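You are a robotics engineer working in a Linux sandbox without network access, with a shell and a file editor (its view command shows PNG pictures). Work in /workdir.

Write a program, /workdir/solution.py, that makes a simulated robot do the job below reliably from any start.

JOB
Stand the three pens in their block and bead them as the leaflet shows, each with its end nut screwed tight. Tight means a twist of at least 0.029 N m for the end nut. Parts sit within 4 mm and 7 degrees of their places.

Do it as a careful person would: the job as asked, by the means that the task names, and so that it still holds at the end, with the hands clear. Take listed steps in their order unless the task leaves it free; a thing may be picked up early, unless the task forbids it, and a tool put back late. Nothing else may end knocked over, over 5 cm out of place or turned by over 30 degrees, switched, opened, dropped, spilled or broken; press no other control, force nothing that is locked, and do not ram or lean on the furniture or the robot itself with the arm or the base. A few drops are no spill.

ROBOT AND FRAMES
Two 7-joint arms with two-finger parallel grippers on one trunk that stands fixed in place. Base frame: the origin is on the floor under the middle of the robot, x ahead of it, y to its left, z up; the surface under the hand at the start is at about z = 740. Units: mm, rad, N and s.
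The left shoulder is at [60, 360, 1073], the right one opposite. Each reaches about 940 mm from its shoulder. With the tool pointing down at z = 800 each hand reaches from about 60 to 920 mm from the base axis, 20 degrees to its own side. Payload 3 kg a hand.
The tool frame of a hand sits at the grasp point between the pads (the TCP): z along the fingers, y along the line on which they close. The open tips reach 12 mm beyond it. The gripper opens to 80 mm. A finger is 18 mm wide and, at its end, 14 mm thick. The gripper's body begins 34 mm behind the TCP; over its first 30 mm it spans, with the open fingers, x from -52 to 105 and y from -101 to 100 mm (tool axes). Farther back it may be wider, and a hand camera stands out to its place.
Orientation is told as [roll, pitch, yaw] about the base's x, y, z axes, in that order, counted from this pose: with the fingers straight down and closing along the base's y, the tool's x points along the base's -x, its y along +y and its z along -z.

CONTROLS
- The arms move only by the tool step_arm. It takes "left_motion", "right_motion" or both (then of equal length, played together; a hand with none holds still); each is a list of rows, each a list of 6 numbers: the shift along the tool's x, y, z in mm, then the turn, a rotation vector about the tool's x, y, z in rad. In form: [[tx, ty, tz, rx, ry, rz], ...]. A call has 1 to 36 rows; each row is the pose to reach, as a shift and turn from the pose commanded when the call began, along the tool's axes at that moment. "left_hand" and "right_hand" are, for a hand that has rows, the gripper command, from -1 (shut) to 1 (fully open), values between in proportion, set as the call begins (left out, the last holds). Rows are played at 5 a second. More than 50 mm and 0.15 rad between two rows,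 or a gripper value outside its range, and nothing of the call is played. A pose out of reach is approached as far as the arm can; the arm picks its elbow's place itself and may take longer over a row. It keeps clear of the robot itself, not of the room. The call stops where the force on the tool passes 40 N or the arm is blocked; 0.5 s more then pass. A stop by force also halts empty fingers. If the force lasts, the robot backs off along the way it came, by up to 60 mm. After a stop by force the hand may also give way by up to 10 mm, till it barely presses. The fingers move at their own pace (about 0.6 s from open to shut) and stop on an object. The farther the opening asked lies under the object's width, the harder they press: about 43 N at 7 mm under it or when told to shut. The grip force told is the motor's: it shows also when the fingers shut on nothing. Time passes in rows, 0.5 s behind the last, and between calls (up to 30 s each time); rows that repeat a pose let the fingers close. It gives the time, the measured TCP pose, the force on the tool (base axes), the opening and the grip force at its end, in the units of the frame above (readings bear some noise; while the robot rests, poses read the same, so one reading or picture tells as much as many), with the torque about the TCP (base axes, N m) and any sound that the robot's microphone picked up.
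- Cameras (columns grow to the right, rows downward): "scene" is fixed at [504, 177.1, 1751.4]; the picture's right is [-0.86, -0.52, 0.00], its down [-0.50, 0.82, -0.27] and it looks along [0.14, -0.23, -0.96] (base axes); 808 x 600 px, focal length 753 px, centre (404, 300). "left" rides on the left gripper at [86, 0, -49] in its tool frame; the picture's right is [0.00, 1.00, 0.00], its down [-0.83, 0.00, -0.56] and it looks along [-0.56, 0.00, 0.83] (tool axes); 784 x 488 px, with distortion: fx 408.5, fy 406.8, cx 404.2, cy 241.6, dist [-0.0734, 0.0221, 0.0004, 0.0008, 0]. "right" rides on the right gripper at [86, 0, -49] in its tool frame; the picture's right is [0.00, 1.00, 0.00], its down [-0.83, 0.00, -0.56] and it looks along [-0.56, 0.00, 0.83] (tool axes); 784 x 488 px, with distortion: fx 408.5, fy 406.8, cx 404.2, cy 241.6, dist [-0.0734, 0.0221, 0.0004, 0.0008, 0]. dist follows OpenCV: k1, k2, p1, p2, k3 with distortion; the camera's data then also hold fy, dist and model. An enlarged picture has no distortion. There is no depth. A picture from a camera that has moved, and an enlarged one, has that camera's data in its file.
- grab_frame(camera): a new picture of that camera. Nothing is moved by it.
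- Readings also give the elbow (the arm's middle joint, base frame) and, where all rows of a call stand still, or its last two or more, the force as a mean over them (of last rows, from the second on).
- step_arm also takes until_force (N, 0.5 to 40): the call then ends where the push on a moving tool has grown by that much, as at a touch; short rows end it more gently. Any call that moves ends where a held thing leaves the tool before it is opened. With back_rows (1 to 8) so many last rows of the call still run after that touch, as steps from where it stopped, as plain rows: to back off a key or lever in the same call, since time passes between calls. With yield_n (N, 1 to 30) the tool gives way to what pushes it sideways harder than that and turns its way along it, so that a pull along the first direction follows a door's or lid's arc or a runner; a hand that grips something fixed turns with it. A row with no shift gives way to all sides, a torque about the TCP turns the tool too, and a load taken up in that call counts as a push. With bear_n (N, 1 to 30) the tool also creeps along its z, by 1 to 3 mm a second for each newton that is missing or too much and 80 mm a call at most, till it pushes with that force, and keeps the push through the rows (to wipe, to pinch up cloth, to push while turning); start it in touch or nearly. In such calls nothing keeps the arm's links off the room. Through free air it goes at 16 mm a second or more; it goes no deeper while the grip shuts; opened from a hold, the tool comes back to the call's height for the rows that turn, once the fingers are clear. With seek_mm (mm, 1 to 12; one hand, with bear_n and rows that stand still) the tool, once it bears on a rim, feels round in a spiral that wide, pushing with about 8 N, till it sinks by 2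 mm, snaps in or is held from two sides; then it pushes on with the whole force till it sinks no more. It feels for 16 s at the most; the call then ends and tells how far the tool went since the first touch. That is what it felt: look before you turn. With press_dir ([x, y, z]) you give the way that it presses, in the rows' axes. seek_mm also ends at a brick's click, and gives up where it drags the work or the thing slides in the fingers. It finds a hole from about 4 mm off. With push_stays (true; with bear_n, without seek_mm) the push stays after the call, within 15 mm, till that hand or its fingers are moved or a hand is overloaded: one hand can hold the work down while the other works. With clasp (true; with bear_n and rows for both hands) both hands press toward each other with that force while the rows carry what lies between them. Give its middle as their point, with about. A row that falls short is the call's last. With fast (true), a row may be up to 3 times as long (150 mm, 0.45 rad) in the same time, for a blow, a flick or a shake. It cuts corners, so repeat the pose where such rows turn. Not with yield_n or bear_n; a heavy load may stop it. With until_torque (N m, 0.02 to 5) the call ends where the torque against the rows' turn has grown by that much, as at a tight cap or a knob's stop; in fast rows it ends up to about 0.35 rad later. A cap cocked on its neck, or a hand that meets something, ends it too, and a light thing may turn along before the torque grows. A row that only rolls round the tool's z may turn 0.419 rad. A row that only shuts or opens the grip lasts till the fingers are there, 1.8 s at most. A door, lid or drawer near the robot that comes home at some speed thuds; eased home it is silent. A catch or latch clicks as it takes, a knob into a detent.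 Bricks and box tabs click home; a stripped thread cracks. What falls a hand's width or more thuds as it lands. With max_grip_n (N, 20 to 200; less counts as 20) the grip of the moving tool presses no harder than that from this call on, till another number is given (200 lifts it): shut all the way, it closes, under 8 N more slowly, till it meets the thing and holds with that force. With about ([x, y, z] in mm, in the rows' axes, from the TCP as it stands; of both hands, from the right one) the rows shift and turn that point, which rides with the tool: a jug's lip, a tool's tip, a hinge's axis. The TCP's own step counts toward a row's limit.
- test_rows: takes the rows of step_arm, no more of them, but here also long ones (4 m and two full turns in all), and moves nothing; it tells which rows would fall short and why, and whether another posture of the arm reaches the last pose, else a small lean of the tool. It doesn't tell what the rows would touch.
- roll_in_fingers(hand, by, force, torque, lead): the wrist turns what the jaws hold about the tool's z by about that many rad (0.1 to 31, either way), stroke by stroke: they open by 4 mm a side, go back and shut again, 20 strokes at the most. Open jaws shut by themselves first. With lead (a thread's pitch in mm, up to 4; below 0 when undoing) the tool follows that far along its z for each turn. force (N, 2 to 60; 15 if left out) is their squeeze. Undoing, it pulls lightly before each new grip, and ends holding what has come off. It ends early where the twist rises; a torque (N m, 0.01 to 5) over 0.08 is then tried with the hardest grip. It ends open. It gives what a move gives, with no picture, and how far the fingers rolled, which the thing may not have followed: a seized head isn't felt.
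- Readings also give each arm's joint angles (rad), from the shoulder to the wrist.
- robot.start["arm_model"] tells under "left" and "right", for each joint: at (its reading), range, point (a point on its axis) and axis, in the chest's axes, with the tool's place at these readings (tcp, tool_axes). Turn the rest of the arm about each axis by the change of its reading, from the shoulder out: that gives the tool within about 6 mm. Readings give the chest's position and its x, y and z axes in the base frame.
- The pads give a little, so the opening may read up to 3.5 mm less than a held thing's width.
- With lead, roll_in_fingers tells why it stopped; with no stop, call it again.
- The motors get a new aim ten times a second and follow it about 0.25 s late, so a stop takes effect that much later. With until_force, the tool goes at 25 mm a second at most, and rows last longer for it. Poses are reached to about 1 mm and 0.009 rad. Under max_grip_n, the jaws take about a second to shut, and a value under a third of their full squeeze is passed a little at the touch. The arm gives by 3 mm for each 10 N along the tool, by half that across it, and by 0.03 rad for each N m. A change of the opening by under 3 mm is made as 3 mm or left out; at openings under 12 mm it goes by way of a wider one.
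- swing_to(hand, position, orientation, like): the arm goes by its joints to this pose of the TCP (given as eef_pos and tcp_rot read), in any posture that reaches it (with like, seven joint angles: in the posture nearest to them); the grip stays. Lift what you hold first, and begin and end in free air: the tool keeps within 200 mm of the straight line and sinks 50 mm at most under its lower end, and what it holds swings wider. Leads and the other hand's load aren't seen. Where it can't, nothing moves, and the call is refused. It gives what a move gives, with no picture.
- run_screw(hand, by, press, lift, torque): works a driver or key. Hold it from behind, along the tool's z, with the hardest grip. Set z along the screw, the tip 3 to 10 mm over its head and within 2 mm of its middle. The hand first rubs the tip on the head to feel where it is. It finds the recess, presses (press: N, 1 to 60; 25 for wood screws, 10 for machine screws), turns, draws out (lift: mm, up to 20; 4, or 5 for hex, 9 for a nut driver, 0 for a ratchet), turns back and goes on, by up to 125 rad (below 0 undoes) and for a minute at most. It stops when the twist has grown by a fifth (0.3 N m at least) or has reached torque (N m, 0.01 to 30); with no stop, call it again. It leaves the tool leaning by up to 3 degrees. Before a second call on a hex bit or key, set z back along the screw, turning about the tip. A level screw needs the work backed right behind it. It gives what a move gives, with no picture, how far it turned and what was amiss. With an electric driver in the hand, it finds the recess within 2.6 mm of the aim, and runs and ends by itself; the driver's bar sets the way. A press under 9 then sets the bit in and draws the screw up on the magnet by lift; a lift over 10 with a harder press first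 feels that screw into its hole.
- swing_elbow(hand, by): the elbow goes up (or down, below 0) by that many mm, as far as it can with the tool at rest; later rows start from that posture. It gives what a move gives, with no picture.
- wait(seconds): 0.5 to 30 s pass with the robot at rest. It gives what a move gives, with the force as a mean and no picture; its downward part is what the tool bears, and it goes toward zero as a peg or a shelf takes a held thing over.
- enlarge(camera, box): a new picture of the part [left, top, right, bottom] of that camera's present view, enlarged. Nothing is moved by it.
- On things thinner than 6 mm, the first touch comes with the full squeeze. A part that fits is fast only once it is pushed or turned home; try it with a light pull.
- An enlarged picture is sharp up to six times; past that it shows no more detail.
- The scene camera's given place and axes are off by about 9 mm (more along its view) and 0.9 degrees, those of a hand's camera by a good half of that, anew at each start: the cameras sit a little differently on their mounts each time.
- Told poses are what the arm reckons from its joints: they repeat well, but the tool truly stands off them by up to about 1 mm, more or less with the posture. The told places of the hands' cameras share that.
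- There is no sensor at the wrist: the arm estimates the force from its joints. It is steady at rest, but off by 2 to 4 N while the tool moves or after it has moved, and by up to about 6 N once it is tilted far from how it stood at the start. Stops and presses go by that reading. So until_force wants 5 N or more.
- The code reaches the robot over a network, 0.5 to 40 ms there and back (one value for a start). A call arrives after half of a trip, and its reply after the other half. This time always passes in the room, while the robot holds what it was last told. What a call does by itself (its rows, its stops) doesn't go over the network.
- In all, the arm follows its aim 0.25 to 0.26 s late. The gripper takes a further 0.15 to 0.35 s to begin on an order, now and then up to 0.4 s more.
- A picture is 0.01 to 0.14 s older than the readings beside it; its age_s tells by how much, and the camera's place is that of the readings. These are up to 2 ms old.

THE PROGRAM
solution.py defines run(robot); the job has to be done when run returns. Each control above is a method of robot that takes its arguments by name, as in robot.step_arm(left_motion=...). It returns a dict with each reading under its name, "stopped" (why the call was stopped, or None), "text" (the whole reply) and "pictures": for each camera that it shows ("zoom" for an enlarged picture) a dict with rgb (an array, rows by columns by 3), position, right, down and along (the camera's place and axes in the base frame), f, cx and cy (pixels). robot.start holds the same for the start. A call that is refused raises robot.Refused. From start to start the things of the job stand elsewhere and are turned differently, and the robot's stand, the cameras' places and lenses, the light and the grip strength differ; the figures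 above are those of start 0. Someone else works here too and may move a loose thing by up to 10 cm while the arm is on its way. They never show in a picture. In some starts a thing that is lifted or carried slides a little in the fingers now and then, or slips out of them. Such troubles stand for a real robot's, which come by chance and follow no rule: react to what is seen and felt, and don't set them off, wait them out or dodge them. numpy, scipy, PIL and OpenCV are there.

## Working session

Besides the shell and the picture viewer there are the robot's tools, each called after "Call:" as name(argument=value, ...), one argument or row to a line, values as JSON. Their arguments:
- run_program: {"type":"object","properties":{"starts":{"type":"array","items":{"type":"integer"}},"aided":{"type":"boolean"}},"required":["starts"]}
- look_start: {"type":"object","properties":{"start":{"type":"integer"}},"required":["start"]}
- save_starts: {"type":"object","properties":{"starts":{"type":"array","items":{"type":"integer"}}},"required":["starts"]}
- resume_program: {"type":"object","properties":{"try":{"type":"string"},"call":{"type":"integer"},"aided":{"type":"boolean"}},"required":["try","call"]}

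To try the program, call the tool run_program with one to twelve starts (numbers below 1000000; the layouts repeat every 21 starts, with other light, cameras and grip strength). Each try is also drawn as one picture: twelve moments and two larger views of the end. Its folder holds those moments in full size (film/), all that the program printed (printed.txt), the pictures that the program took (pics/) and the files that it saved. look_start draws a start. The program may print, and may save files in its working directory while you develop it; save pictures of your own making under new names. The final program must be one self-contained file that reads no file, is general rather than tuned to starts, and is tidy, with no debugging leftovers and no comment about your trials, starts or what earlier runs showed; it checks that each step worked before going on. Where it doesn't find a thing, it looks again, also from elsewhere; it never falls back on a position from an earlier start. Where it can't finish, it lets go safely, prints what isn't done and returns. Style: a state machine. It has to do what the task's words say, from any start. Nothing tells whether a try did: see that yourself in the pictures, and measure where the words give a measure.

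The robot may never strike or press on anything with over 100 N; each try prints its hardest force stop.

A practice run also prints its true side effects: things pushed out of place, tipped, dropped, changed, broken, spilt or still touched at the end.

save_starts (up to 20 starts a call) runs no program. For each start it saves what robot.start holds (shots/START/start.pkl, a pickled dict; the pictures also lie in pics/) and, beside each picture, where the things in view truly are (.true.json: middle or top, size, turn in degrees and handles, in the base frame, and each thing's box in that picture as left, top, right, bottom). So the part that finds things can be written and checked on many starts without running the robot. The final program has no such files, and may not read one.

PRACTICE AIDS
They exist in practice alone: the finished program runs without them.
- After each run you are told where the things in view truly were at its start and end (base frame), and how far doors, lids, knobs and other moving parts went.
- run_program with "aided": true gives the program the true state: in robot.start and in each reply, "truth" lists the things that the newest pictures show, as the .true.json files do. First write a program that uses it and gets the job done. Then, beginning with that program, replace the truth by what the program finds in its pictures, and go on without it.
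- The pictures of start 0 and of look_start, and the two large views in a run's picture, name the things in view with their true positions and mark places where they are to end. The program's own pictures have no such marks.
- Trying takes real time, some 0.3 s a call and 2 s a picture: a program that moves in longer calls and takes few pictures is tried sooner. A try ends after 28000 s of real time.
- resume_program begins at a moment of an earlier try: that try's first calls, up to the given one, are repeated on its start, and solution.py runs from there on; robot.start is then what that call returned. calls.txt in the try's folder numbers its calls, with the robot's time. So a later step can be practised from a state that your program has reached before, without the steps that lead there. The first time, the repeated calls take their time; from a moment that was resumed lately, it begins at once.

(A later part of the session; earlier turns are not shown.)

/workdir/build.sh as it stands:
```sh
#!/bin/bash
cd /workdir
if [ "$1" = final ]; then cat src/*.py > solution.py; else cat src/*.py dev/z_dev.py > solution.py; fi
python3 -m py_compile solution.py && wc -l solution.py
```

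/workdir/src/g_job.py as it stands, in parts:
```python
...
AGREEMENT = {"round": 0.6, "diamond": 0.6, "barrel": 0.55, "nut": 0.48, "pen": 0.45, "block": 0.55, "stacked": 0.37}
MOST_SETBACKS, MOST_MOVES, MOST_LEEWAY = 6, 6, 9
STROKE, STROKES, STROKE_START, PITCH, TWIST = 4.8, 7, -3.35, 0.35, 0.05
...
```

```bash
cd /workdir && cat src/f_table.py
```

```text
# ------------------------------------------------------------------------ the things and the room around them

PATTERN = {"pink": ("white round", "red diamond", "yellow round"),     # from left to right, seen from the label
           "teal": ("blue barrel", "white diamond", "green round"),
           "black": ("orange round", "purple barrel", "pink diamond")}
WIDTH = {"round": 21.6, "diamond": 22.4, "barrel": 17.4, "nut": 13.0, "pen": 11.0, "block": 64.0}
OPENING = {"round": 30.0, "diamond": 31.0, "barrel": 28.0, "nut": 23.0, "pen": 27.0, "block": 80.0}
HALF_HEIGHT = {"round": 10.0, "diamond": 10.0, "barrel": 10.0, "nut": 8.0}
GRIP_HEIGHTS = {"pen": (57.0, 49.0, 65.0), "block": (36.0,)}            # tried in turn where a grip fails
LEAST_TILT, MOST_TILT = -25.0, 45.0                 # beyond these the hand's body meets the table before the fingers
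HOLD_HEIGHT, STANDBY, THREAD_DEPTH, INSERT_DEPTH = 69.0, 75.0, 24.0, 30.0
WIDE_BASE, NARROW_BASE, HOVER = 60.0, 45.0, 55.0
LEFTMOST = 135.0                                    # for a pen beyond this y the arms get in each other's way


def sheet_of_balls(size, z, radius):
    """Rows of x, y, z and radius that cover the top of a slab."""
    x, y = (np.linspace(radius - side / 2, side / 2 - radius, int(side / 8) + 1) for side in size[:2])
    return np.insert(cuboid(x, y, (z - radius,)), 3, radius, axis=1)


def string_of_balls(start, end, radius):
    return np.insert(cuboid((0,), (0,), np.linspace(start, end, int((end - start) / 5) + 1)), 3, radius, axis=1)


BALLS = {
    "block": sheet_of_balls(BLOCK_SIZE, 46, 3), "cradle": sheet_of_balls(CRADLE_SIZE + 6, 25, 4),
    "board": np.vstack([sheet_of_balls(BOARD_SIZE, 8, 3)] + [np.insert(PEGS + z * UP, 3, 2, axis=1) for z in (11, 15.5)]),
    "round": string_of_balls(0, 0, 11), "diamond": string_of_balls(0, 0, 11.3), "barrel": string_of_balls(-3, 3, 9),
    "nut": string_of_balls(-3, 2, 7), "pen": np.vstack([string_of_balls(4, 78, 5.5), string_of_balls(82, 147, 1.5)]),
    "beaded pen": np.vstack([string_of_balls(40, 80, 7), string_of_balls(90, 135, 14), string_of_balls(145, 148, 7)]),
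}


def balls_of(kind, p, R):
    return np.c_[BALLS[kind][:, :3] @ R.T + p, BALLS[kind][:, 3]]


def hand_boxes(opening):
    """Low and high corners, in the tool frame, of the finger tips, the fingers and the hand's body."""
    tips, fingers = opening / 2 + 15, opening / 2 + 26
    return np.array([[[-9, -tips, -6], [9, tips, 12]], [[-11, -fingers, -34], [11, fingers, -6]],
                     [[-52, -101, -100], [105, 101, -34]]])


def hand_depth(R):
    """How far the hand's lowest point lies under the TCP."""
    return (hand_boxes(20) * -R[2]).max(axis=1).sum(axis=1).max()


def clearance(p, R, opening, balls):
    """The least gap between the hand and any of the balls."""
    boxes, near = hand_boxes(opening), balls[norm(balls[:, :3] - p) < 220]
    beyond = np.abs(((near[:, :3] - p) @ R)[:, None] - boxes.mean(axis=1)) - np.ptp(boxes, axis=1) / 2
    return (norm(np.maximum(beyond, 0)) + np.minimum(beyond.max(axis=-1), 0) - near[:, 3:]).min(initial=50.0)


def reachable(arm, p, R, balls):
    """Whether the arm has an easy posture for a pose, with its links clear of the table and of the balls."""
    posture, strain = arm.posture(p, R)
    if strain > 6 or posture[12] < TABLE + 70:
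        return False
    if any(norm(p[:2] - q[:2]) < 25 and norm(turn_between(R, Q)) < 0.3 for q, Q in arm.shunned):
        return False
    return all((distance_to_line(balls[:, :3], start, end) - balls[:, 3]).min(initial=np.inf) > 64
               for start, end in arm.links(p, R, posture))


def fits(arm, p, R, opening, balls, margin):
    return clearance(p, R, opening, balls) > margin and reachable(arm, p, R, balls)


def passable(arm, course, balls):
    """Whether a hand with something in it can go straight from each pose of a course to the next."""
    return all(fits(arm, p + share * (q - p), R @ turn(share * turn_between(R, Q)), 40, balls, 15)
               for (p, R), (q, Q) in zip(course, course[1:]) for share in np.linspace(0, 1, int(norm(q - p) / 30) + 4))


def in_sight(target, p, R, balls):
    """Whether the camera of a hand at a pose has a free view of a target."""
    tall = balls[(norm(balls[:, :2] - target[:2]) > 16) & (balls[:, 2] + balls[:, 3] > target[2] + 14)]
    return (distance_to_line(tall[:, :3], target, p + R @ CAMERA_PLACE) > tall[:, 3] + 8).all()


def holds(arm, thing):
    """Whether the shut fingers are as far apart as a thing is wide."""
    return -4.5 < arm.width - WIDTH[thing.kind] < 5


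def gap_on_table(first, second):
    """The least gap between two sets of balls, seen from above."""
    return (norm(first[:, None, :2] - second[:, :2]) - first[:, 3:] - second[:, 3]).min(initial=np.inf)


class Thing:
    """Something on the table. Its place is None while it has to be looked for."""

    def __init__(self, colour, kind):
        self.colour, self.kind = colour, kind
        self.p, self.R = None, np.eye(3)
        self.placed, self.moves, self.fumbles = False, 0, 0
        self.leeway = 0                             # how far the fingers may nudge its neighbours to get at it
        self.real = self                            # in a supposed copy: the thing that it stands for

    def __str__(self):
        return f"{self.colour} {self.kind}" + " bead" * (self.kind in ("round", "diamond", "barrel"))

    @property
    def axis(self):
        return self.R[:, 2]

    @property
    def upright(self):
        return self.axis[2] > 0.99

    def point(self, height):
        return self.p + height * self.axis

    @property
    def anchor(self):
        """The point at which it is to be gripped."""
        heights = GRIP_HEIGHTS.get(self.kind, (0,))
        return self.point(heights[self.fumbles % len(heights)])

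    def covers(self, point, size):
        """Whether points lie over a rectangle of a size around it."""
        if self.p is None:
            return np.zeros(point.shape[:-1], bool)
        return (np.abs((point[..., :2] - self.p[:2]) @ self.R[:2, :2]) < size[:2] / 2).all(axis=-1)

    def balls(self):
        return balls_of(self.kind, self.p, self.R)

    def supposed(self, p, R):
        """A copy of it in another pose, for planning."""
        twin = copy.copy(self)
        twin.p, twin.R = p, R
        return twin


class Part(Thing):
    """A bead or nut, which belongs at a certain height on a certain pen."""

    def __init__(self, name, pen, layer):
        super().__init__(*name.split())
        self.pen, self.layer = pen, layer
        self.release = max(SEATS[layer] + 1.5, PEN_LENGTH - THREAD_DEPTH)


class Pen(Thing):
    def __init__(self, colour, slot):
        super().__init__(colour, "pen")
        self.slot, self.tight = slot, False
        self.parts = [Part(name, self, layer) for layer, name in enumerate(PATTERN[colour] + ("steel nut",))]

    def shape(self, count, pieces=5):
        """The topmost pieces of the standing pen with so many parts on it."""
        solids = [lathe([(5.5, HOLE_DEPTH + 1), (5.5, BARREL_END)])]
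        solids += [SHAPES[part.kind].solids[0] + seat * UP for part, seat in zip(self.parts[:count], SEATS)]
        solids += [rod(SEATS[count] - 10)] if count < 4 else []
        return Shape(solids[-pieces:], step=0.8)


class Grasp:
    """A way to hold a thing: the tool's pose when it is taken, and the thing's pose in the tool frame."""

    def __init__(self, arm, thing, p, R):
        self.arm, self.thing, self.p, self.R = arm, thing, p, R
        self.offset, self.axes = (thing.p - p) @ R, R.T @ thing.R
        self.opening = OPENING[thing.kind]
        self.bias = np.zeros(3)                     # how far the camera misplaces the thing in the hand

    @property
    def shape(self):
        """What the hand's camera sees of the held thing."""
        return SHAPES["collar" if self.thing.kind == "pen" else self.thing.kind]

    @property
    def place(self):
        """Where the held thing is now."""
        return self.arm.p + self.arm.R @ self.offset

    @property
    def upright_tilt(self):
        """The tool's tilt at which the thing stands upright."""
        return np.degrees(np.arctan2(self.axes[0, 2], -self.axes[2, 2]))

    @property
    def righting_tilt(self):
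        """The tilt at which a bead or nut can be set on the table so that it stands, or None."""
        tilt = self.upright_tilt if self.thing.kind == "nut" else wrapped(2 * self.upright_tilt - 20) / 2 + 10
        allowed = np.clip(tilt, LEAST_TILT, MOST_TILT)
        return allowed if abs(tilt - allowed) < 24 and abs(self.axes[1, 2]) < 0.2 else None

    def pose(self, p, azimuth):
        """The tool's pose that holds the thing upright at p."""
        R = tool(azimuth, self.upright_tilt)
        return p - R @ self.offset, R

    def viewing_pose(self, seat, azimuth):
        """The tool's pose, with the thing upright, in which the camera sees a standing pen past the fingers."""
        R = tool(azimuth, self.upright_tilt)
        return seat + PEN_LENGTH * UP - R @ (5, 0, 41), R


class Table:
    """What is known about the table and the things on it, and plans for handling them."""

    def __init__(self, left, right):
        self.left, self.right = left, right
        self.block, self.board, self.cradle = Thing("pen", "block"), Thing("bead", "board"), Thing("pen", "cradle")
        self.pens = [Pen(colour, slot) for slot, colour in enumerate(PATTERN, -1)]
        self.parts = [pen.parts[layer] for layer in range(4) for pen in self.pens]
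        self.inside = np.zeros(GRID.shape[:2])      # distance from the table's edge
        self.free = self.inside > 0                 # where nothing has been found yet
        self.leaflet = np.zeros((0, 4))
        self.site = None                            # the block's pose for the work

    def loose(self, things):
        return [thing for thing in things if not thing.placed and thing.p is not None]

    def seat(self, pen, site=None):
        """Where a pen's tip stands in the block."""
        p, R = site or (self.block.p, self.block.R)
        return p + pen.slot * HOLE_PITCH * R[:, 0] + PEN_SEAT * UP

    def approach(self, site=None):
        """The azimuth square to the block that leads away from the robot."""
        across = (site or (self.block.p, self.block.R))[1][:, 1]
        return azimuth_of(across * np.sign(across[0]))

    def obstacles(self, *skipped, site=None, leeway=0):
        """Balls for all that is on the table; with a site, as it will be once the pens stand in the block there."""
        things = self.loose([self.board, self.cradle] + self.parts + self.pens + [self.block] * (site is None))
        balls = [self.leaflet] + [thing.balls() - [0, 0, 0, leeway * isinstance(thing, Part)]
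                                  for thing in things if thing not in skipped]
        balls += [balls_of("block", *site)] if site and self.block not in skipped else []
        balls += [balls_of("beaded pen", self.seat(pen, site), np.eye(3)) for pen in self.pens
                  if (site or pen.placed) and pen not in skipped]
        return np.vstack(balls)

    def floor_under(self, point):
        raised = self.board.covers(point, BOARD_SIZE + 2) or self.cradle.covers(point, CRADLE_SIZE)
        return TABLE + BOARD_SIZE[2] * bool(raised and point[2] > TABLE + 12.5)

    def arms_for(self, point):
        return (self.left, self.right) if point[1] > 0 else (self.right, self.left)

    def vantage(self, target, distance, tilts, azimuths=None):
        """An arm and a pose from which it sees a target, freely if that can be, with room to step to both sides."""
        balls = self.obstacles()
        for freely, arm in itertools.product((True, False), self.arms_for(target)):
            easiest = azimuth_of(target - arm.shoulder) + 180
            for azimuth, tilt in itertools.product(azimuths or easiest + np.r_[0, -40, 40, -80, 80, -130, 130, 180], tilts):
                R = tool(azimuth, tilt)
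                p = arm.aim(target, R, distance)
                if all((in_sight(target, side, R, balls) or not freely) and fits(arm, side, R, 80, balls, 12)
                       for side in (p - WIDE_BASE * R[:, 1], p + WIDE_BASE * R[:, 1])):
                    return arm, p, R
        raise OutOfSight(f"no arm can look at {np.round(target)}")

    def ways(self, thing):
        """Azimuths and tilts in which a thing can be gripped, each with a cost."""
        if thing.kind == "block":
            return [(azimuth_of(thing.R[:, 0]) + turned, 0, 0) for turned in (0, 180)]
        if thing.kind == "pen":
            slope = np.degrees(np.arcsin(thing.axis[2]))
            return [(azimuth_of(thing.axis), slope + tilt, abs(tilt + 12) / 10) for tilt in (-12, -6, 0, 5)]
        if thing.upright:
            return [(azimuth, tilt, abs(tilt) / 8) for azimuth in range(0, 360, 15) for tilt in (0, 12, -12, 24, -24, 34)]
        ways, tipped = [], np.degrees(np.arccos(thing.axis[2]))
        for tilt in range(int(LEAST_TILT), int(MOST_TILT) + 1, 5):
            leans = [(0, tipped), (180, -tipped)] + [(0, tipped - 180), (180, 180 - tipped)] * (thing.kind != "nut")
            for turned, lean in leans:
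                left_over = abs(tilt + lean - np.clip(tilt + lean, LEAST_TILT, MOST_TILT))
                if left_over < 23:
                    ways.append((azimuth_of(thing.axis) + turned, tilt, left_over / 4 + (abs(tilt) + abs(tilt + lean)) / 60))
        return ways + [(azimuth_of(thing.axis) + turned, tilt, 20 + abs(tilt) / 8 + 3 * (turned % 90 > 0) + (turned % 180 > 0))
                       for turned in range(0, 360, 15) for tilt in (0, 12, -12, 24, -24)]

    def grasps(self, thing, site=None):
        """The grasps that are within reach and clear of all else, the best first."""
        anchor = thing.anchor
        floor = self.floor_under(anchor)
        balls = self.obstacles(thing.real, self.cradle if thing.kind == "pen" else None, site=site, leeway=thing.leeway)
        balls = balls[(balls[:, 2] + balls[:, 3] > floor + 0.5) & (norm(balls[:, :2] - anchor[:2]) > 4)]
        found = []
        for azimuth, tilt, cost in self.ways(thing):
            R = tool(azimuth, tilt)
            lift = max(floor + 1.5 + hand_depth(R) - anchor[2], 0)
            p = anchor + lift * (UP - np.tan(np.radians(tilt / 2)) * heading(azimuth))
            gap = clearance(p, R, OPENING[thing.kind], balls)
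            cost += 0 if in_sight(anchor, p + HOVER * UP, R, balls) else 6
            for rank, arm in enumerate([self.left] if thing.kind == "pen" else self.arms_for(anchor)):
                twist = abs(wrapped(azimuth - azimuth_of(anchor - arm.shoulder) - 180))
                if gap > 0.5 and lift < 11:
                    found.append((cost + 12 / min(gap, 12) + rank / 2 + twist / 180, Grasp(arm, thing, p, R)))
        for _, grasp in sorted(found, key=lambda item: item[0]):
            if reachable(grasp.arm, grasp.p, grasp.R, balls) and reachable(grasp.arm, grasp.p + 170 * UP, grasp.R, balls):
                yield grasp

    def threading_azimuth(self, grasp, site=None):
        """An azimuth in which the held part can be taken over its pen's rod and down along it, or None."""
        part = grasp.thing
        seat, balls = self.seat(part.pen, site), self.obstacles(part.pen, site=site)
        easiest = azimuth_of(seat - grasp.arm.shoulder) + 180
        for turned in sorted(range(-165, 181, 15), key=abs):
            p, R = grasp.pose(seat + part.release * UP, easiest + turned)
            above = grasp.viewing_pose(seat, easiest + turned)[0]
            stations = [p] + [above + side * NARROW_BASE * R[:, 1] for side in (-1, 1)]
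            if all(fits(grasp.arm, station, R, 40, balls, 4) for station in stations):
                return easiest + turned
        return None

    def threading_grasp(self, part, site=None):
        """A grasp with which a part can go straight onto its pen, or None."""
        tried = set()
        for grasp in self.grasps(part, site) if part.upright else ():
            manner = (grasp.arm, round(grasp.upright_tilt))
            if manner not in tried and self.threading_azimuth(grasp, site) is not None:
                return grasp
            tried.add(manner)
        return None

    def handy(self, thing):
        """Whether a thing lies so that the next step with it can be done."""
        if thing.upright:
            return self.threading_grasp(thing, self.site) is not None
        grasp = next(self.grasps(thing), None)
        return grasp is not None and grasp.righting_tilt is not None

    def setting_down(self, grasp, site=None):
        """The tool's pose that sets a held thing down on a free and handy spot, upright if that can be; or None."""
        thing, arm, balls = grasp.thing, grasp.arm, self.obstacles(grasp.thing)
        if thing.kind == "block":
            p, R = site or self.site
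            poses = [grasp.pose(p, attitude(R @ grasp.axes.T)[0] + turned) for turned in (0, 180)]
            return next((pose for pose in poses if fits(arm, *pose, 80, balls, 1)), None)
        righted = grasp.righting_tilt is not None
        tilt = grasp.righting_tilt if righted else attitude(grasp.R)[1]
        hull = np.vstack(SHAPES[thing.kind].solids) @ grasp.axes.T + grasp.offset
        taken = np.vstack([self.obstacles(thing, site=self.site), balls])[:, [0, 1, 3]]
        spots = cuboid(range(585, 820, 20), range(-440, 460, 20), (TABLE + PEN_SEAT,))
        row = [self.seat(pen, self.site) for pen in self.pens[::2]]
        spots = spots[(distance_to_line(spots, *row) > 80) & (norm(spots[:, :2] - arm.shoulder[:2]) < 740)]
        for spot in spots[np.argsort(norm(spots - grasp.p) + 0.5 * np.abs(spots[:, 0] - 660))]:
            if self.inside[cell_of(spot)] < 42 or (norm(taken[:, :2] - spot[:2]) - taken[:, 2]).min() < 38:
                continue
            for turned in sorted(range(-150, 181, 30), key=abs):
                R = tool(attitude(grasp.R)[0] + turned, tilt)
                p = at_height(spot, TABLE + max(hand_depth(R) + 1.0, 0.4 - (hull @ R[2]).min()))
                twin = thing.supposed(p + R @ grasp.offset, R @ grasp.axes)
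                if gap_on_table(twin.balls(), balls) > 20 and fits(arm, p, R, grasp.opening, balls, 5):
                    if self.handy(thing.supposed(at_height(twin.p, TABLE + HALF_HEIGHT[thing.kind]), np.eye(3)) if righted else twin):
                        return p, R
                    if righted:
                        break
        return None

    def moving_grasp(self, thing, site=None):
        """A grasp with which a thing can be put in a better place, or None."""
        tried = set()
        for grasp in self.grasps(thing):
            manner = (grasp.righting_tilt is not None, grasp.arm, attitude(grasp.R)[1].round())
            if not manner[0] and thing.moves and any(righting for righting, _, _ in tried):
                continue
            if (manner not in tried or thing.kind == "block") and self.setting_down(grasp, site) is not None:
                return grasp
            tried.add(manner)
        return None

    def next_to_tighten(self):
        return min((pen for pen in self.pens if not pen.tight), key=lambda pen: self.seat(pen)[1])

    def holding_pose(self, pen, site=None):
        """The left tool's pose for holding a standing pen by its barrel."""
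        azimuth = self.approach(site)
        return self.seat(pen, site) + HOLD_HEIGHT * UP - 4 * heading(azimuth), tool(azimuth, 88)

    def suits(self, site, margin):
        """Whether all of the work can be done with the block at a site."""
        block = balls_of("block", *site)
        fixed = self.obstacles(self.block, *self.parts)
        if min(self.inside[cell_of(ball)] for ball in block[::7]) < 12 + margin or not -12 < self.approach(site) < 24:
            return False
        if gap_on_table(block[::3], fixed[::2]) < 6 + margin:
            return False
        for pen in self.pens:
            p, R = self.holding_pose(pen, site)
            top = self.seat(pen, site) + 160 * UP
            if top[1] > LEFTMOST - margin:
                return False
            beyond = top + (20 + margin) * heading(azimuth_of(top - self.right.shoulder))
            if not (fits(self.left, p, R, 40, fixed, margin) and fits(self.left, p - STANDBY * R[:, 2], R, 40, fixed, margin)
                    and fits(self.right, beyond, LEVEL, 40, fixed, 45)):
                return False
        movable = site[0] is self.block.p or self.moving_grasp(self.block, site)
        return movable and all(any(self.grasps(pen, site)) or not any(self.grasps(pen)) for pen in self.loose(self.pens))

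    def choose_site(self):
        """The suitable pose of the block that needs the least rearranging."""
        block, parts = self.block, np.array([at_height(part.p, TABLE) for part in self.loose(self.parts)])
        sites = [((block.p, block.R), 0.0, 2)]
        for x, y, azimuth in itertools.product(range(600, 740, 12), range(-190, 130, 12), (-8, 0, 8, 16, 22)):
            along = azimuth_of(block.R[:, 0]) + wrapped(2 * (azimuth + 90 - azimuth_of(block.R[:, 0]))) / 2
            sites.append(((np.array([x, y, TABLE]), turn(UP * np.radians(along))),
                          3 + np.hypot(x - 650, y - 30) / 150 + abs(azimuth - 8) / 30, 10))

        def effort(item):
            (p, R), cost, _ = item
            near = distance_to_line(parts, p - HOLE_PITCH * R[:, 0], p + HOLE_PITCH * R[:, 0])
            return cost + np.clip((90 - near) / 30, 0, 1).sum()

        for site, _, margin in sorted(sites, key=effort):
            if self.suits(site, margin):
                return site
        raise Setback("there is no room for the block")
```

```bash
cd /workdir && cat src/c_view.py src/d_shapes.py src/e_survey.py
```

```text
# ---------------------------------------------------------------------------------------------- pictures

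class View:
    """A picture together with the pose of the hand that took it."""

    def __init__(self, picture, arm):
        self.arm, self.rgb, self.told_f = arm, picture["rgb"], picture["f"]
        self.centre = np.array([picture["cx"], picture["cy"]]) - 0.5
        self.size = np.array(self.rgb.shape[1::-1])
        self.told = Rotation.from_matrix(np.c_[picture["right"], picture["down"], picture["along"]]).as_matrix()
        self.p, self.R, self.opening = arm.p, self.told @ CAMERA_AXES.T, arm.width
        self.images, self.fields = {}, {}

    @property
    def f(self):
        return self.told_f * (1 + self.arm.mount[6])

    @property
    def axes(self):
        return self.told @ turn(self.arm.mount[3:6])

    @property
    def eye(self):
        return self.p + self.R @ CAMERA_PLACE + self.told @ self.arm.mount[:3]

    def project(self, points):
        seen = (points - self.eye) @ self.axes
        return seen[..., :2] / np.maximum(seen[..., 2:], 5) * self.f + self.centre

    def onto(self, pixels, z):
        """Where the rays of pixels meet the height z."""
        rays = np.insert((pixels - self.centre) / self.f, 2, 1, axis=-1) @ self.axes.T
        return self.eye + rays * ((z - self.eye[2]) / rays[..., 2:])

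    def scale(self, point):
        """Pixels per mm at a point."""
        return self.f / np.maximum((point - self.eye) @ self.axes[:, 2], 5)

    def shows(self, points):
        """Which points lie inside the picture and not behind the hand's own fingers."""
        pixels = self.project(points)
        free = ((pixels > 4) & (pixels < self.size - 4)).all(axis=-1)
        eye, local = (self.eye - self.p) @ self.R, (points - self.p) @ self.R
        for x in (11.0, 0.0, -11.0):
            share = (x - eye[0]) / np.minimum(local[..., :1] - eye[0], -1e-6)
            cross = eye + share * (local - eye)
            beside = np.abs(cross[..., 1]) - self.opening / 2
            free &= ~((share[..., 0] < 1) & (cross[..., 2] < 15) & (beside > -3) & (beside < 23 - 0.5 * cross[..., 2]))
        return free

    def colours(self, points):
        """The balanced colours in which points show."""
        return sample(self.rgb, self.project(points)) * np.float32(self.arm.gains)

    def image(self, blur):
        """The picture on a scale of even noise, blurred by about so many pixels."""
        blur = 2 ** (round(2 * np.log2(max(blur, 0.7))) / 2)
        if blur not in self.images:
            self.images[blur] = cv2.GaussianBlur(np.sqrt(self.rgb + np.float32(4)), (0, 0), blur)
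        return self.images[blur]

    def edge_field(self, blur):
        """Per pixel, the doubled angle of the edge there as a vector of length 0 (no edge) to 1."""
        blur = 2 ** (round(2 * np.log2(max(blur, 0.7))) / 2)
        if blur not in self.fields:
            dx, dy = (cv2.Sobel(self.image(blur), cv2.CV_32F, k, 1 - k) for k in (1, 0))
            xx, yy, xy = (cv2.transform(a * b, np.ones((1, 3))) for a, b in ((dx, dx), (dy, dy), (dx, dy)))
            floor = 6 * np.median((xx + yy)[::4, ::4]) + 0.5 / blur ** 2
            self.fields[blur] = np.float32(np.dstack([xx - yy, 2 * xy]) / (xx + yy + floor)[..., None])
        return self.fields[blur]


def sample(image, pixels):
    """Values of an image at an array of pixel positions."""
    count = pixels.size // 2
    flat = np.zeros((count // 1024 + 1, 1024, 2), np.float32)
    flat.reshape(-1, 2)[:count] = pixels.reshape(-1, 2)
    values = cv2.remap(image, flat, None, cv2.INTER_LINEAR, borderMode=cv2.BORDER_REPLICATE)
    return values.reshape((-1,) + image.shape[2:])[:count].reshape(pixels.shape[:-1] + image.shape[2:])


# ------------------------------------------------------------------------------------------------ shapes

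def lathe(profile, count=24):
    """Points of a solid of revolution about z, from (radius, height) pairs."""
    angles = np.arange(count) * 2 * np.pi / count
    return np.vstack([np.c_[r * np.cos(angles), r * np.sin(angles), np.full(count, z)] for r, z in profile])


def cuboid(x, y, z):
    return np.array(list(itertools.product(x, y, z)), float)


class Shape:
    """Convex solids, whose outlines show, and rims: circles that show from the side (+z or -z) they face."""

    def __init__(self, solids, rims=(), step=1.0):
        self.solids, self.rims, self.step = solids, rims, step
        self.corners = cuboid(*zip(np.vstack(solids).min(axis=0), np.vstack(solids).max(axis=0)))
        self.middle = self.corners.mean(axis=0)

    def outline(self, view, p, R):
        """Points on the edges that the view should show, and their outward normals in the picture."""
        facing = unit(view.eye - p) @ R[:, 2]
        points, normals = [], []
        for piece in self.solids + [rim for rim, side in self.rims if side * facing > 0.3]:
            placed = piece @ R.T + p
            pixels = view.project(placed)
            start = cv2.convexHull(pixels.astype(np.float32), returnPoints=False).ravel()
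            end = np.roll(start, -1)
            edge = pixels[end] - pixels[start]
            length = norm(edge) / view.scale((placed[start] + placed[end]) / 2) + 1e-6
            total = np.cumsum(length)
            along = np.arange(self.step / 2, total[-1], self.step)
            i = np.searchsorted(total, along)
            share = ((total[i] - along) / length[i])[:, None]
            points.append(placed[start[i]] * share + placed[end[i]] * (1 - share))
            normals.append(unit(np.c_[edge[i, 1], -edge[i, 0]]))
        points, normals = np.vstack(points), np.vstack(normals)
        shown = view.shows(points)
        return points[shown], normals[shown]


def find_edges(view, points, normals, reach, tint=None):
    """Offsets (mm) along the normals to the strongest edges; with a tint, to where that tint ends."""
    scale = view.scale(points)
    offsets = np.linspace(-reach, reach, 21)
    image = view.image(np.median(scale) * reach / 8)
    line = sample(image, view.project(points)[:, None] + offsets[:, None] * (normals * scale[:, None])[:, None])
    change = line[:, 2:] - line[:, :-2]
    strength = norm(change) if tint is None else np.maximum(-change @ tint, 1e-6)
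    best = np.clip((strength * (1 - 0.4 * (offsets[1:-1] / reach) ** 2)).argmax(axis=1), 1, 17)
    before, peak, after = (strength[np.arange(len(best)), best + k] for k in (-1, 0, 1))
    fine = np.clip((before - after) / (2 * np.minimum(before - 2 * peak + after, -1e-6)), -1, 1)
    return (best + fine - 9) * reach / 10


def fit(shape, views, p, R, spread, reaches, tint=None, calibrate=False):
    """Moves a shape till its outline lies on the pictures' edges.

    The spread tells how far the pose may be off: three shifts and three turns, in base axes. With calibrate, the
    camera's mount is fitted too. Returns the pose and the share of the outline that found an edge.
    """
    arm = views[0].arm
    spread = np.r_[spread, MOUNT_SPREAD * calibrate] + 1e-6
    moved = np.r_[np.zeros(6), arm.mount * calibrate]
    for reach in reaches:
        middle, slopes, offsets = p + R @ shape.middle, [np.zeros((0, 13))], [np.zeros(0)]
        for view in views:
            points, normals = shape.outline(view, p, R)
            if len(points):
                rays = (points - view.eye) @ view.axes
                radial = (normals * rays[:, :2]).sum(axis=1)
                across = np.c_[normals, -radial / rays[:, 2]]
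                outward = across @ view.axes.T
                slopes.append(np.c_[outward, np.cross(points - middle, outward), -across, -np.cross(rays, across),
                                    radial])
                offsets.append(find_edges(view, points, normals, reach, tint if reach > 1.5 else None))
        slopes, offsets = np.vstack(slopes), np.concatenate(offsets)
        step = np.zeros(13)
        for width in (reach, reach / 2, reach / 4, reach / 6):
            weight = 1 / (1 + ((offsets - slopes @ step) / width) ** 2) ** 2 / (0.1 + reach ** 2 / 4)
            step = np.linalg.solve(slopes.T @ (slopes * weight[:, None]) + np.diag(spread ** -2),
                                   slopes.T @ (weight * offsets) - moved / spread ** 2)
        moved += step
        R = turn(step[3:6]) @ R
        p = middle + step[:3] - R @ shape.middle
        if calibrate:
            arm.mount = moved[6:].copy()
    return p, R, (np.abs(offsets - slopes @ step) < reach / 3).sum() / max(len(offsets), 20)


def match(shape, views, p, turns, span, step):
    """Tries each orientation at all shifts within a span along x, y and z; each view may be off by a step.

    Returns the best place and orientation, and how well the outline agrees with the edges there (0 to 1).
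    """
    counts = np.ceil(np.divide(span, step)).astype(int)
    shifts = (np.indices(2 * counts + 1).reshape(3, -1).T - counts) * np.divide(span, np.maximum(counts, 1))
    middle, layers = p + turns[0] @ shape.middle, []
    for view in views:
        pitch = view.scale(middle) * step
        cells = (view.project(middle + shifts) - view.project(middle)) / pitch
        low = np.floor(cells.min(axis=0)) - 1
        lattice = np.indices(np.int32(np.ceil(cells.max(axis=0)) - low + 2)).T + low
        layers.append((view, view.edge_field(pitch / 2), lattice * pitch, cells - low))
    best = (-np.inf, p, turns[0], 0.0)
    for R in turns:
        totals, count = np.zeros(len(shifts)), 0
        for view, field, moves, cells in layers:
            points, normals = shape.outline(view, middle - R @ shape.middle, R)
            if len(points):
                doubled = np.float32(np.c_[normals[:, 0] ** 2 - normals[:, 1] ** 2, 2 * normals.prod(axis=1)])
                edges = sample(field, np.float32(view.project(points)) + np.float32(moves[:, :, None]))
                scores = edges.reshape(*moves.shape[:2], -1) @ doubled.ravel()
                totals += sample(0.1 * scores + 0.9 * cv2.dilate(scores, np.ones((3, 3))), cells)
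                count += len(points)
        if totals.max() - 0.3 * count > best[0]:
            place = middle + shifts[totals.argmax()] - R @ shape.middle
            best = (totals.max() - 0.3 * count, place, R, totals.max() / max(count, 20))
    return best[1:]


def locate(shape, views, p, turns, span, spread):
    """The pose of a shape that lies within a span of p in one of some orientations, and its agreement."""
    p, R, _ = match(shape, views, p, turns, span, shape.step)
    p, R, _ = fit(shape, views, p, R, spread, np.geomspace(1.5 * shape.step, 0.3 * shape.step + 0.2, 5))
    return p, R, match(shape, views, p, [R], (0, 0, 0), max(0.4, 0.4 * shape.step))[2]


def pointing(axis):
    """An orientation whose z is the given axis."""
    pivot = np.cross(UP, axis)
    return turn(unit(pivot + [1e-9, 0, 0]) * np.arctan2(norm(pivot), axis[2]))


def bead_shape(half_profile):
    rims = [(lathe([(r, side * z)]), side) for r, z in ((2.8, 10), (1.7, 8.9)) for side in (1, -1)]
    return Shape([lathe([(r, side * z) for r, z in half_profile for side in (1, -1)])], rims, 0.8)


def slab_shape(x, y, z, rims=()):
    """A wooden slab with eased edges, standing on its origin."""
    return Shape([np.vstack([cuboid((-x, x), (-y, y), (0.9, z - 0.5)),
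                             cuboid((-x, x), (0.6 - y, y - 0.6), (0.4, z))])], rims, 3.0)


def rod(start):
    return lathe([(1.0, start), (1.0, PEN_LENGTH - 0.6), (0.5, PEN_LENGTH)], 12)


HOLE_PITCH, BLOCK_SIZE, BOARD_SIZE = 70.0, np.array([210.0, 64.0, 46.0]), np.array([195.6, 151.6, 8.0])
PEGS, PEG_TOP = cuboid((-72, -24, 24, 72), (-50, 0, 50), (0,)), 17.5
CRADLE_SIZE = np.array([156.0, 96.0, 8.0])
PEN_LENGTH, BARREL_END, PEN_SEAT, HOLE_DEPTH = 148.0, 82.0, 8.0, 38.0
SEATS = (92.0, 112.0, 132.0, 151.0)                 # from the pen's tip to the middles of its beads and its nut
SHAPES = {
    "block": slab_shape(105, 32, 46, [(lathe([(5.8, 46)]) + [k * HOLE_PITCH, 0, 0], 1) for k in (-1, 0, 1)]),
    "board": slab_shape(*BOARD_SIZE / [2, 2, 1]),
    "round": bead_shape([(10.8, 0), (10.56, 2.2), (9.9, 4.25), (8.9, 6.1), (7.5, 7.7), (5.7, 9), (3.3, 10)]),
    "diamond": bead_shape([(11.2, 1.4), (4.5, 10)]),
    "barrel": bead_shape([(8.7, 0), (8.2, 7.7), (6.5, 10)]),
    "nut": Shape([lathe([(5.8, -8), (6.5, -7.3), (6.5, 1.4), (5.3, 5.5), (2.8, 7.4), (0.3, 8)])],
                 [(lathe([(2.8, -8)]), -1)], 0.5),
    "pen": Shape([lathe([(0.6, -1), (4.6, 11), (5.5, 18), (5.5, BARREL_END)]), rod(BARREL_END)],
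                 [(lathe([(5.5, BARREL_END)]), 1)], 1.5),
    "collar": Shape([lathe([(5.5, BARREL_END - 4), (5.5, BARREL_END)], 48), lathe([(1, BARREL_END), (1, 104)], 12)],
                    [(lathe([(5.5, BARREL_END)], 48), 1)], 0.5),
}

LEANS = [turn(lean) for lean in sorted(cuboid(range(-4, 5), range(-4, 5), (0,)) * 0.015, key=norm)[:57]]


def resting_turns(kind):
    """The orientations other than upright in which a bead or nut can lie."""
    if kind == "nut":
        return [pointing(heading(a)) for a in range(0, 360, 10)]
    index = np.arange(8, 330)
    heights = 1 - index / 330
    return [pointing(heading(137.508 * i) * np.sqrt(1 - z * z) + z * UP) for i, z in zip(index, heights)]


def recognise(kind, views, p):
    """The pose of a bead or nut near a place, however it lies, and its agreement."""
    shape, turns = SHAPES[kind], resting_turns(kind)
    p, R, _ = match(shape, views, p, [np.eye(3)] + turns[::1 if kind == "nut" else 9], (11, 11, 8), shape.step)
    p, R, _ = match(shape, views, p, [np.eye(3)] + turns, (1.2, 1.2, 1.6), 0.45)
    swivel = [0, 0, 0] if R[2, 2] > 0.99 else [0, 0, 0.2] if kind == "nut" else [0.1, 0.1, 0.1]
    return locate(shape, views, p, [R], (0, 0, 0), [1, 1, 2] + swivel)



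# ------------------------------------------------------------------------------------- the table from above

CELL = 2.0
GRID = np.stack(np.meshgrid(np.arange(480, 1060, CELL), np.arange(-600, 600, CELL), indexing="ij"), axis=-1)
TABLE_COLOUR = np.array([126.0, 141.0, 155.0])
COLOURS = {                                         # ranges of hue, saturation and value under even light
    "red": (345, 12, 0.5, 1, 40, 999), "orange": (13, 36, 0.62, 1, 105, 999), "yellow": (42, 70, 0.55, 1, 60, 999),
    "green": (90, 160, 0.3, 1, 30, 999), "teal": (165, 198, 0.45, 1, 40, 999), "blue": (205, 238, 0.48, 1, 50, 999),
    "purple": (242, 295, 0.3, 1, 35, 999), "pink": (305, 352, 0.22, 0.62, 70, 999), "black": (0, 360, 0, 0.5, 0, 55),
    "white": (0, 360, 0, 0.16, 135, 999), "grey": (0, 360, 0, 0.16, 85, 999), "wood": (5, 48, 0.25, 1, 0, 999),
    "paper": (0, 360, 0, 0.22, 55, 999),
    "dark wood": (0, 45, 0.2, 0.62, 30, 112), "light wood": (22, 48, 0.25, 0.62, 95, 999),
    "table": (185, 225, 0.08, 0.35, 50, 215),
}


def balance(views):
    """Gains for red, green and blue that give the table its usual colour."""
    points = np.insert(GRID[60:200:6, 120:480:6], 2, TABLE, axis=-1)
    seen = np.vstack([sample(view.rgb, view.project(points))[view.shows(points)] for view in views]).astype(float)
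    blueness = (seen[:, 2] - seen[:, 0]) / (seen.sum(axis=1) + 1)
    return TABLE_COLOUR / np.median(seen[np.abs(blueness - np.percentile(blueness, 70)) < 0.03], axis=0)


def coloured(rgb, colour):
    """Which pixels of a balanced picture have a colour."""
    hsv = cv2.cvtColor(rgb.reshape(-1, 1, 3).astype(np.float32), cv2.COLOR_RGB2HSV).reshape(rgb.shape)
    first, last, dullest, purest, darkest, brightest = COLOURS[colour]
    hue = (hsv[..., 0] - first) % 360 <= (last - first) % 360.001
    return hue & (hsv[..., 1] >= dullest) & (hsv[..., 1] <= purest) & (hsv[..., 2] >= darkest) & (hsv[..., 2] <= brightest)


def has_colour(views, centre, colour):
    """Whether most of a small patch around a point shows in a colour."""
    patch = centre + cuboid(*[(-3, -1, 1, 3)] * 3)
    wanted = "grey" if colour == "white" else colour
    return colour == "steel" or np.mean([coloured(view.colours(patch), wanted) for view in views]) > 0.4


def cell_of(point):
    return tuple(np.clip(np.round((point[:2] - GRID[0, 0]) / CELL).astype(int), 0, np.array(GRID.shape[:2]) - 1))


def depth_in(mask):
    """Per cell, the distance to the nearest one outside a mask."""
    return cv2.distanceTransform(np.pad(np.uint8(mask), 1), cv2.DIST_L2, 5)[1:-1, 1:-1] * CELL


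def main_hull(mask, least):
    """The convex hull of the largest patch in a mask, leaving out what is narrower than least."""
    size = int(least / CELL) | 1
    opened = cv2.morphologyEx(np.uint8(mask), cv2.MORPH_OPEN, np.ones((size, size)))
    count, labels, stats, _ = cv2.connectedComponentsWithStats(opened)
    hull = np.zeros_like(opened)
    if count > 1:
        patch = cv2.findNonZero(np.uint8(labels == 1 + stats[1:, cv2.CC_STAT_AREA].argmax()))
        cv2.fillConvexPoly(hull, cv2.convexHull(patch), 1)
    return hull > 0


class Chart:
    """Several views laid over each other on a level grid at some height; the nearer ones count more."""

    def __init__(self, views, z):
        points = np.insert(GRID, 2, z, axis=-1)
        self.layers = [view.colours(points) for view in views]
        weights = np.float32([view.shows(points) * (300 / norm(points - view.eye)) ** 4 for view in views])
        self.weights = weights / (weights.sum(axis=0) + 1e-6)
        self.seen = self.weights.sum(axis=0)

    def share(self, colour):
        """Per cell, the share of the views that show it in a colour."""
        return sum(weight * coloured(layer, colour) for weight, layer in zip(self.weights, self.layers))


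def find_bar(share, length, width, rim, step=5):
    """Centre, azimuth and score of the best rectangle with none of the colour in a rim around it."""
    reach = int((np.hypot(length, width) / 2 + rim) / CELL) + 1
    offsets = np.stack(np.mgrid[-reach:reach + 1, -reach:reach + 1], axis=-1) * CELL
    best = (None, 0.0, -np.inf)
    for azimuth in range(-90, 90, step):
        outside = (np.abs(offsets @ turn(UP * np.radians(azimuth))[:2, :2]) - [length / 2, width / 2]).max(axis=-1)
        inner, outer = outside < 0, (outside > CELL) & (outside < CELL + rim)
        scores = cv2.filter2D(share, -1, inner / inner.sum() - outer / outer.sum(), borderType=cv2.BORDER_CONSTANT)
        if scores.max() > best[2]:
            best = (GRID.reshape(-1, 2)[scores.argmax()], azimuth, scores.max())
    return best


def find_spots(share, radius, least):
    """Centres of the patches of about a radius, the clearest first."""
    reach = int(2.4 * radius / CELL) + 1
    distance = np.hypot(*np.mgrid[-reach:reach + 1, -reach:reach + 1]) * CELL
    inner, outer = distance < radius, (distance > 1.8 * radius) & (distance < 2.4 * radius)
    scores = cv2.filter2D(share, -1, inner / inner.sum() - 1.5 * outer / outer.sum())
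    spots = []
    while scores.max() > least and len(spots) < 9:
        spots.append(GRID.reshape(-1, 2)[scores.argmax()])
        scores[norm(GRID - spots[-1]) < 16] = 0
    return spots
```

```bash
cd /workdir && sed -i 's/^MOST_SETBACKS, MOST_MOVES, MOST_LEEWAY = 6, 6, 9/MOST_SETBACKS, MOST_MOVES, MOST_LEEWAY = 8, 6, 9/' src/g_job.py && ./build.sh
```

```text
1770 solution.py
```

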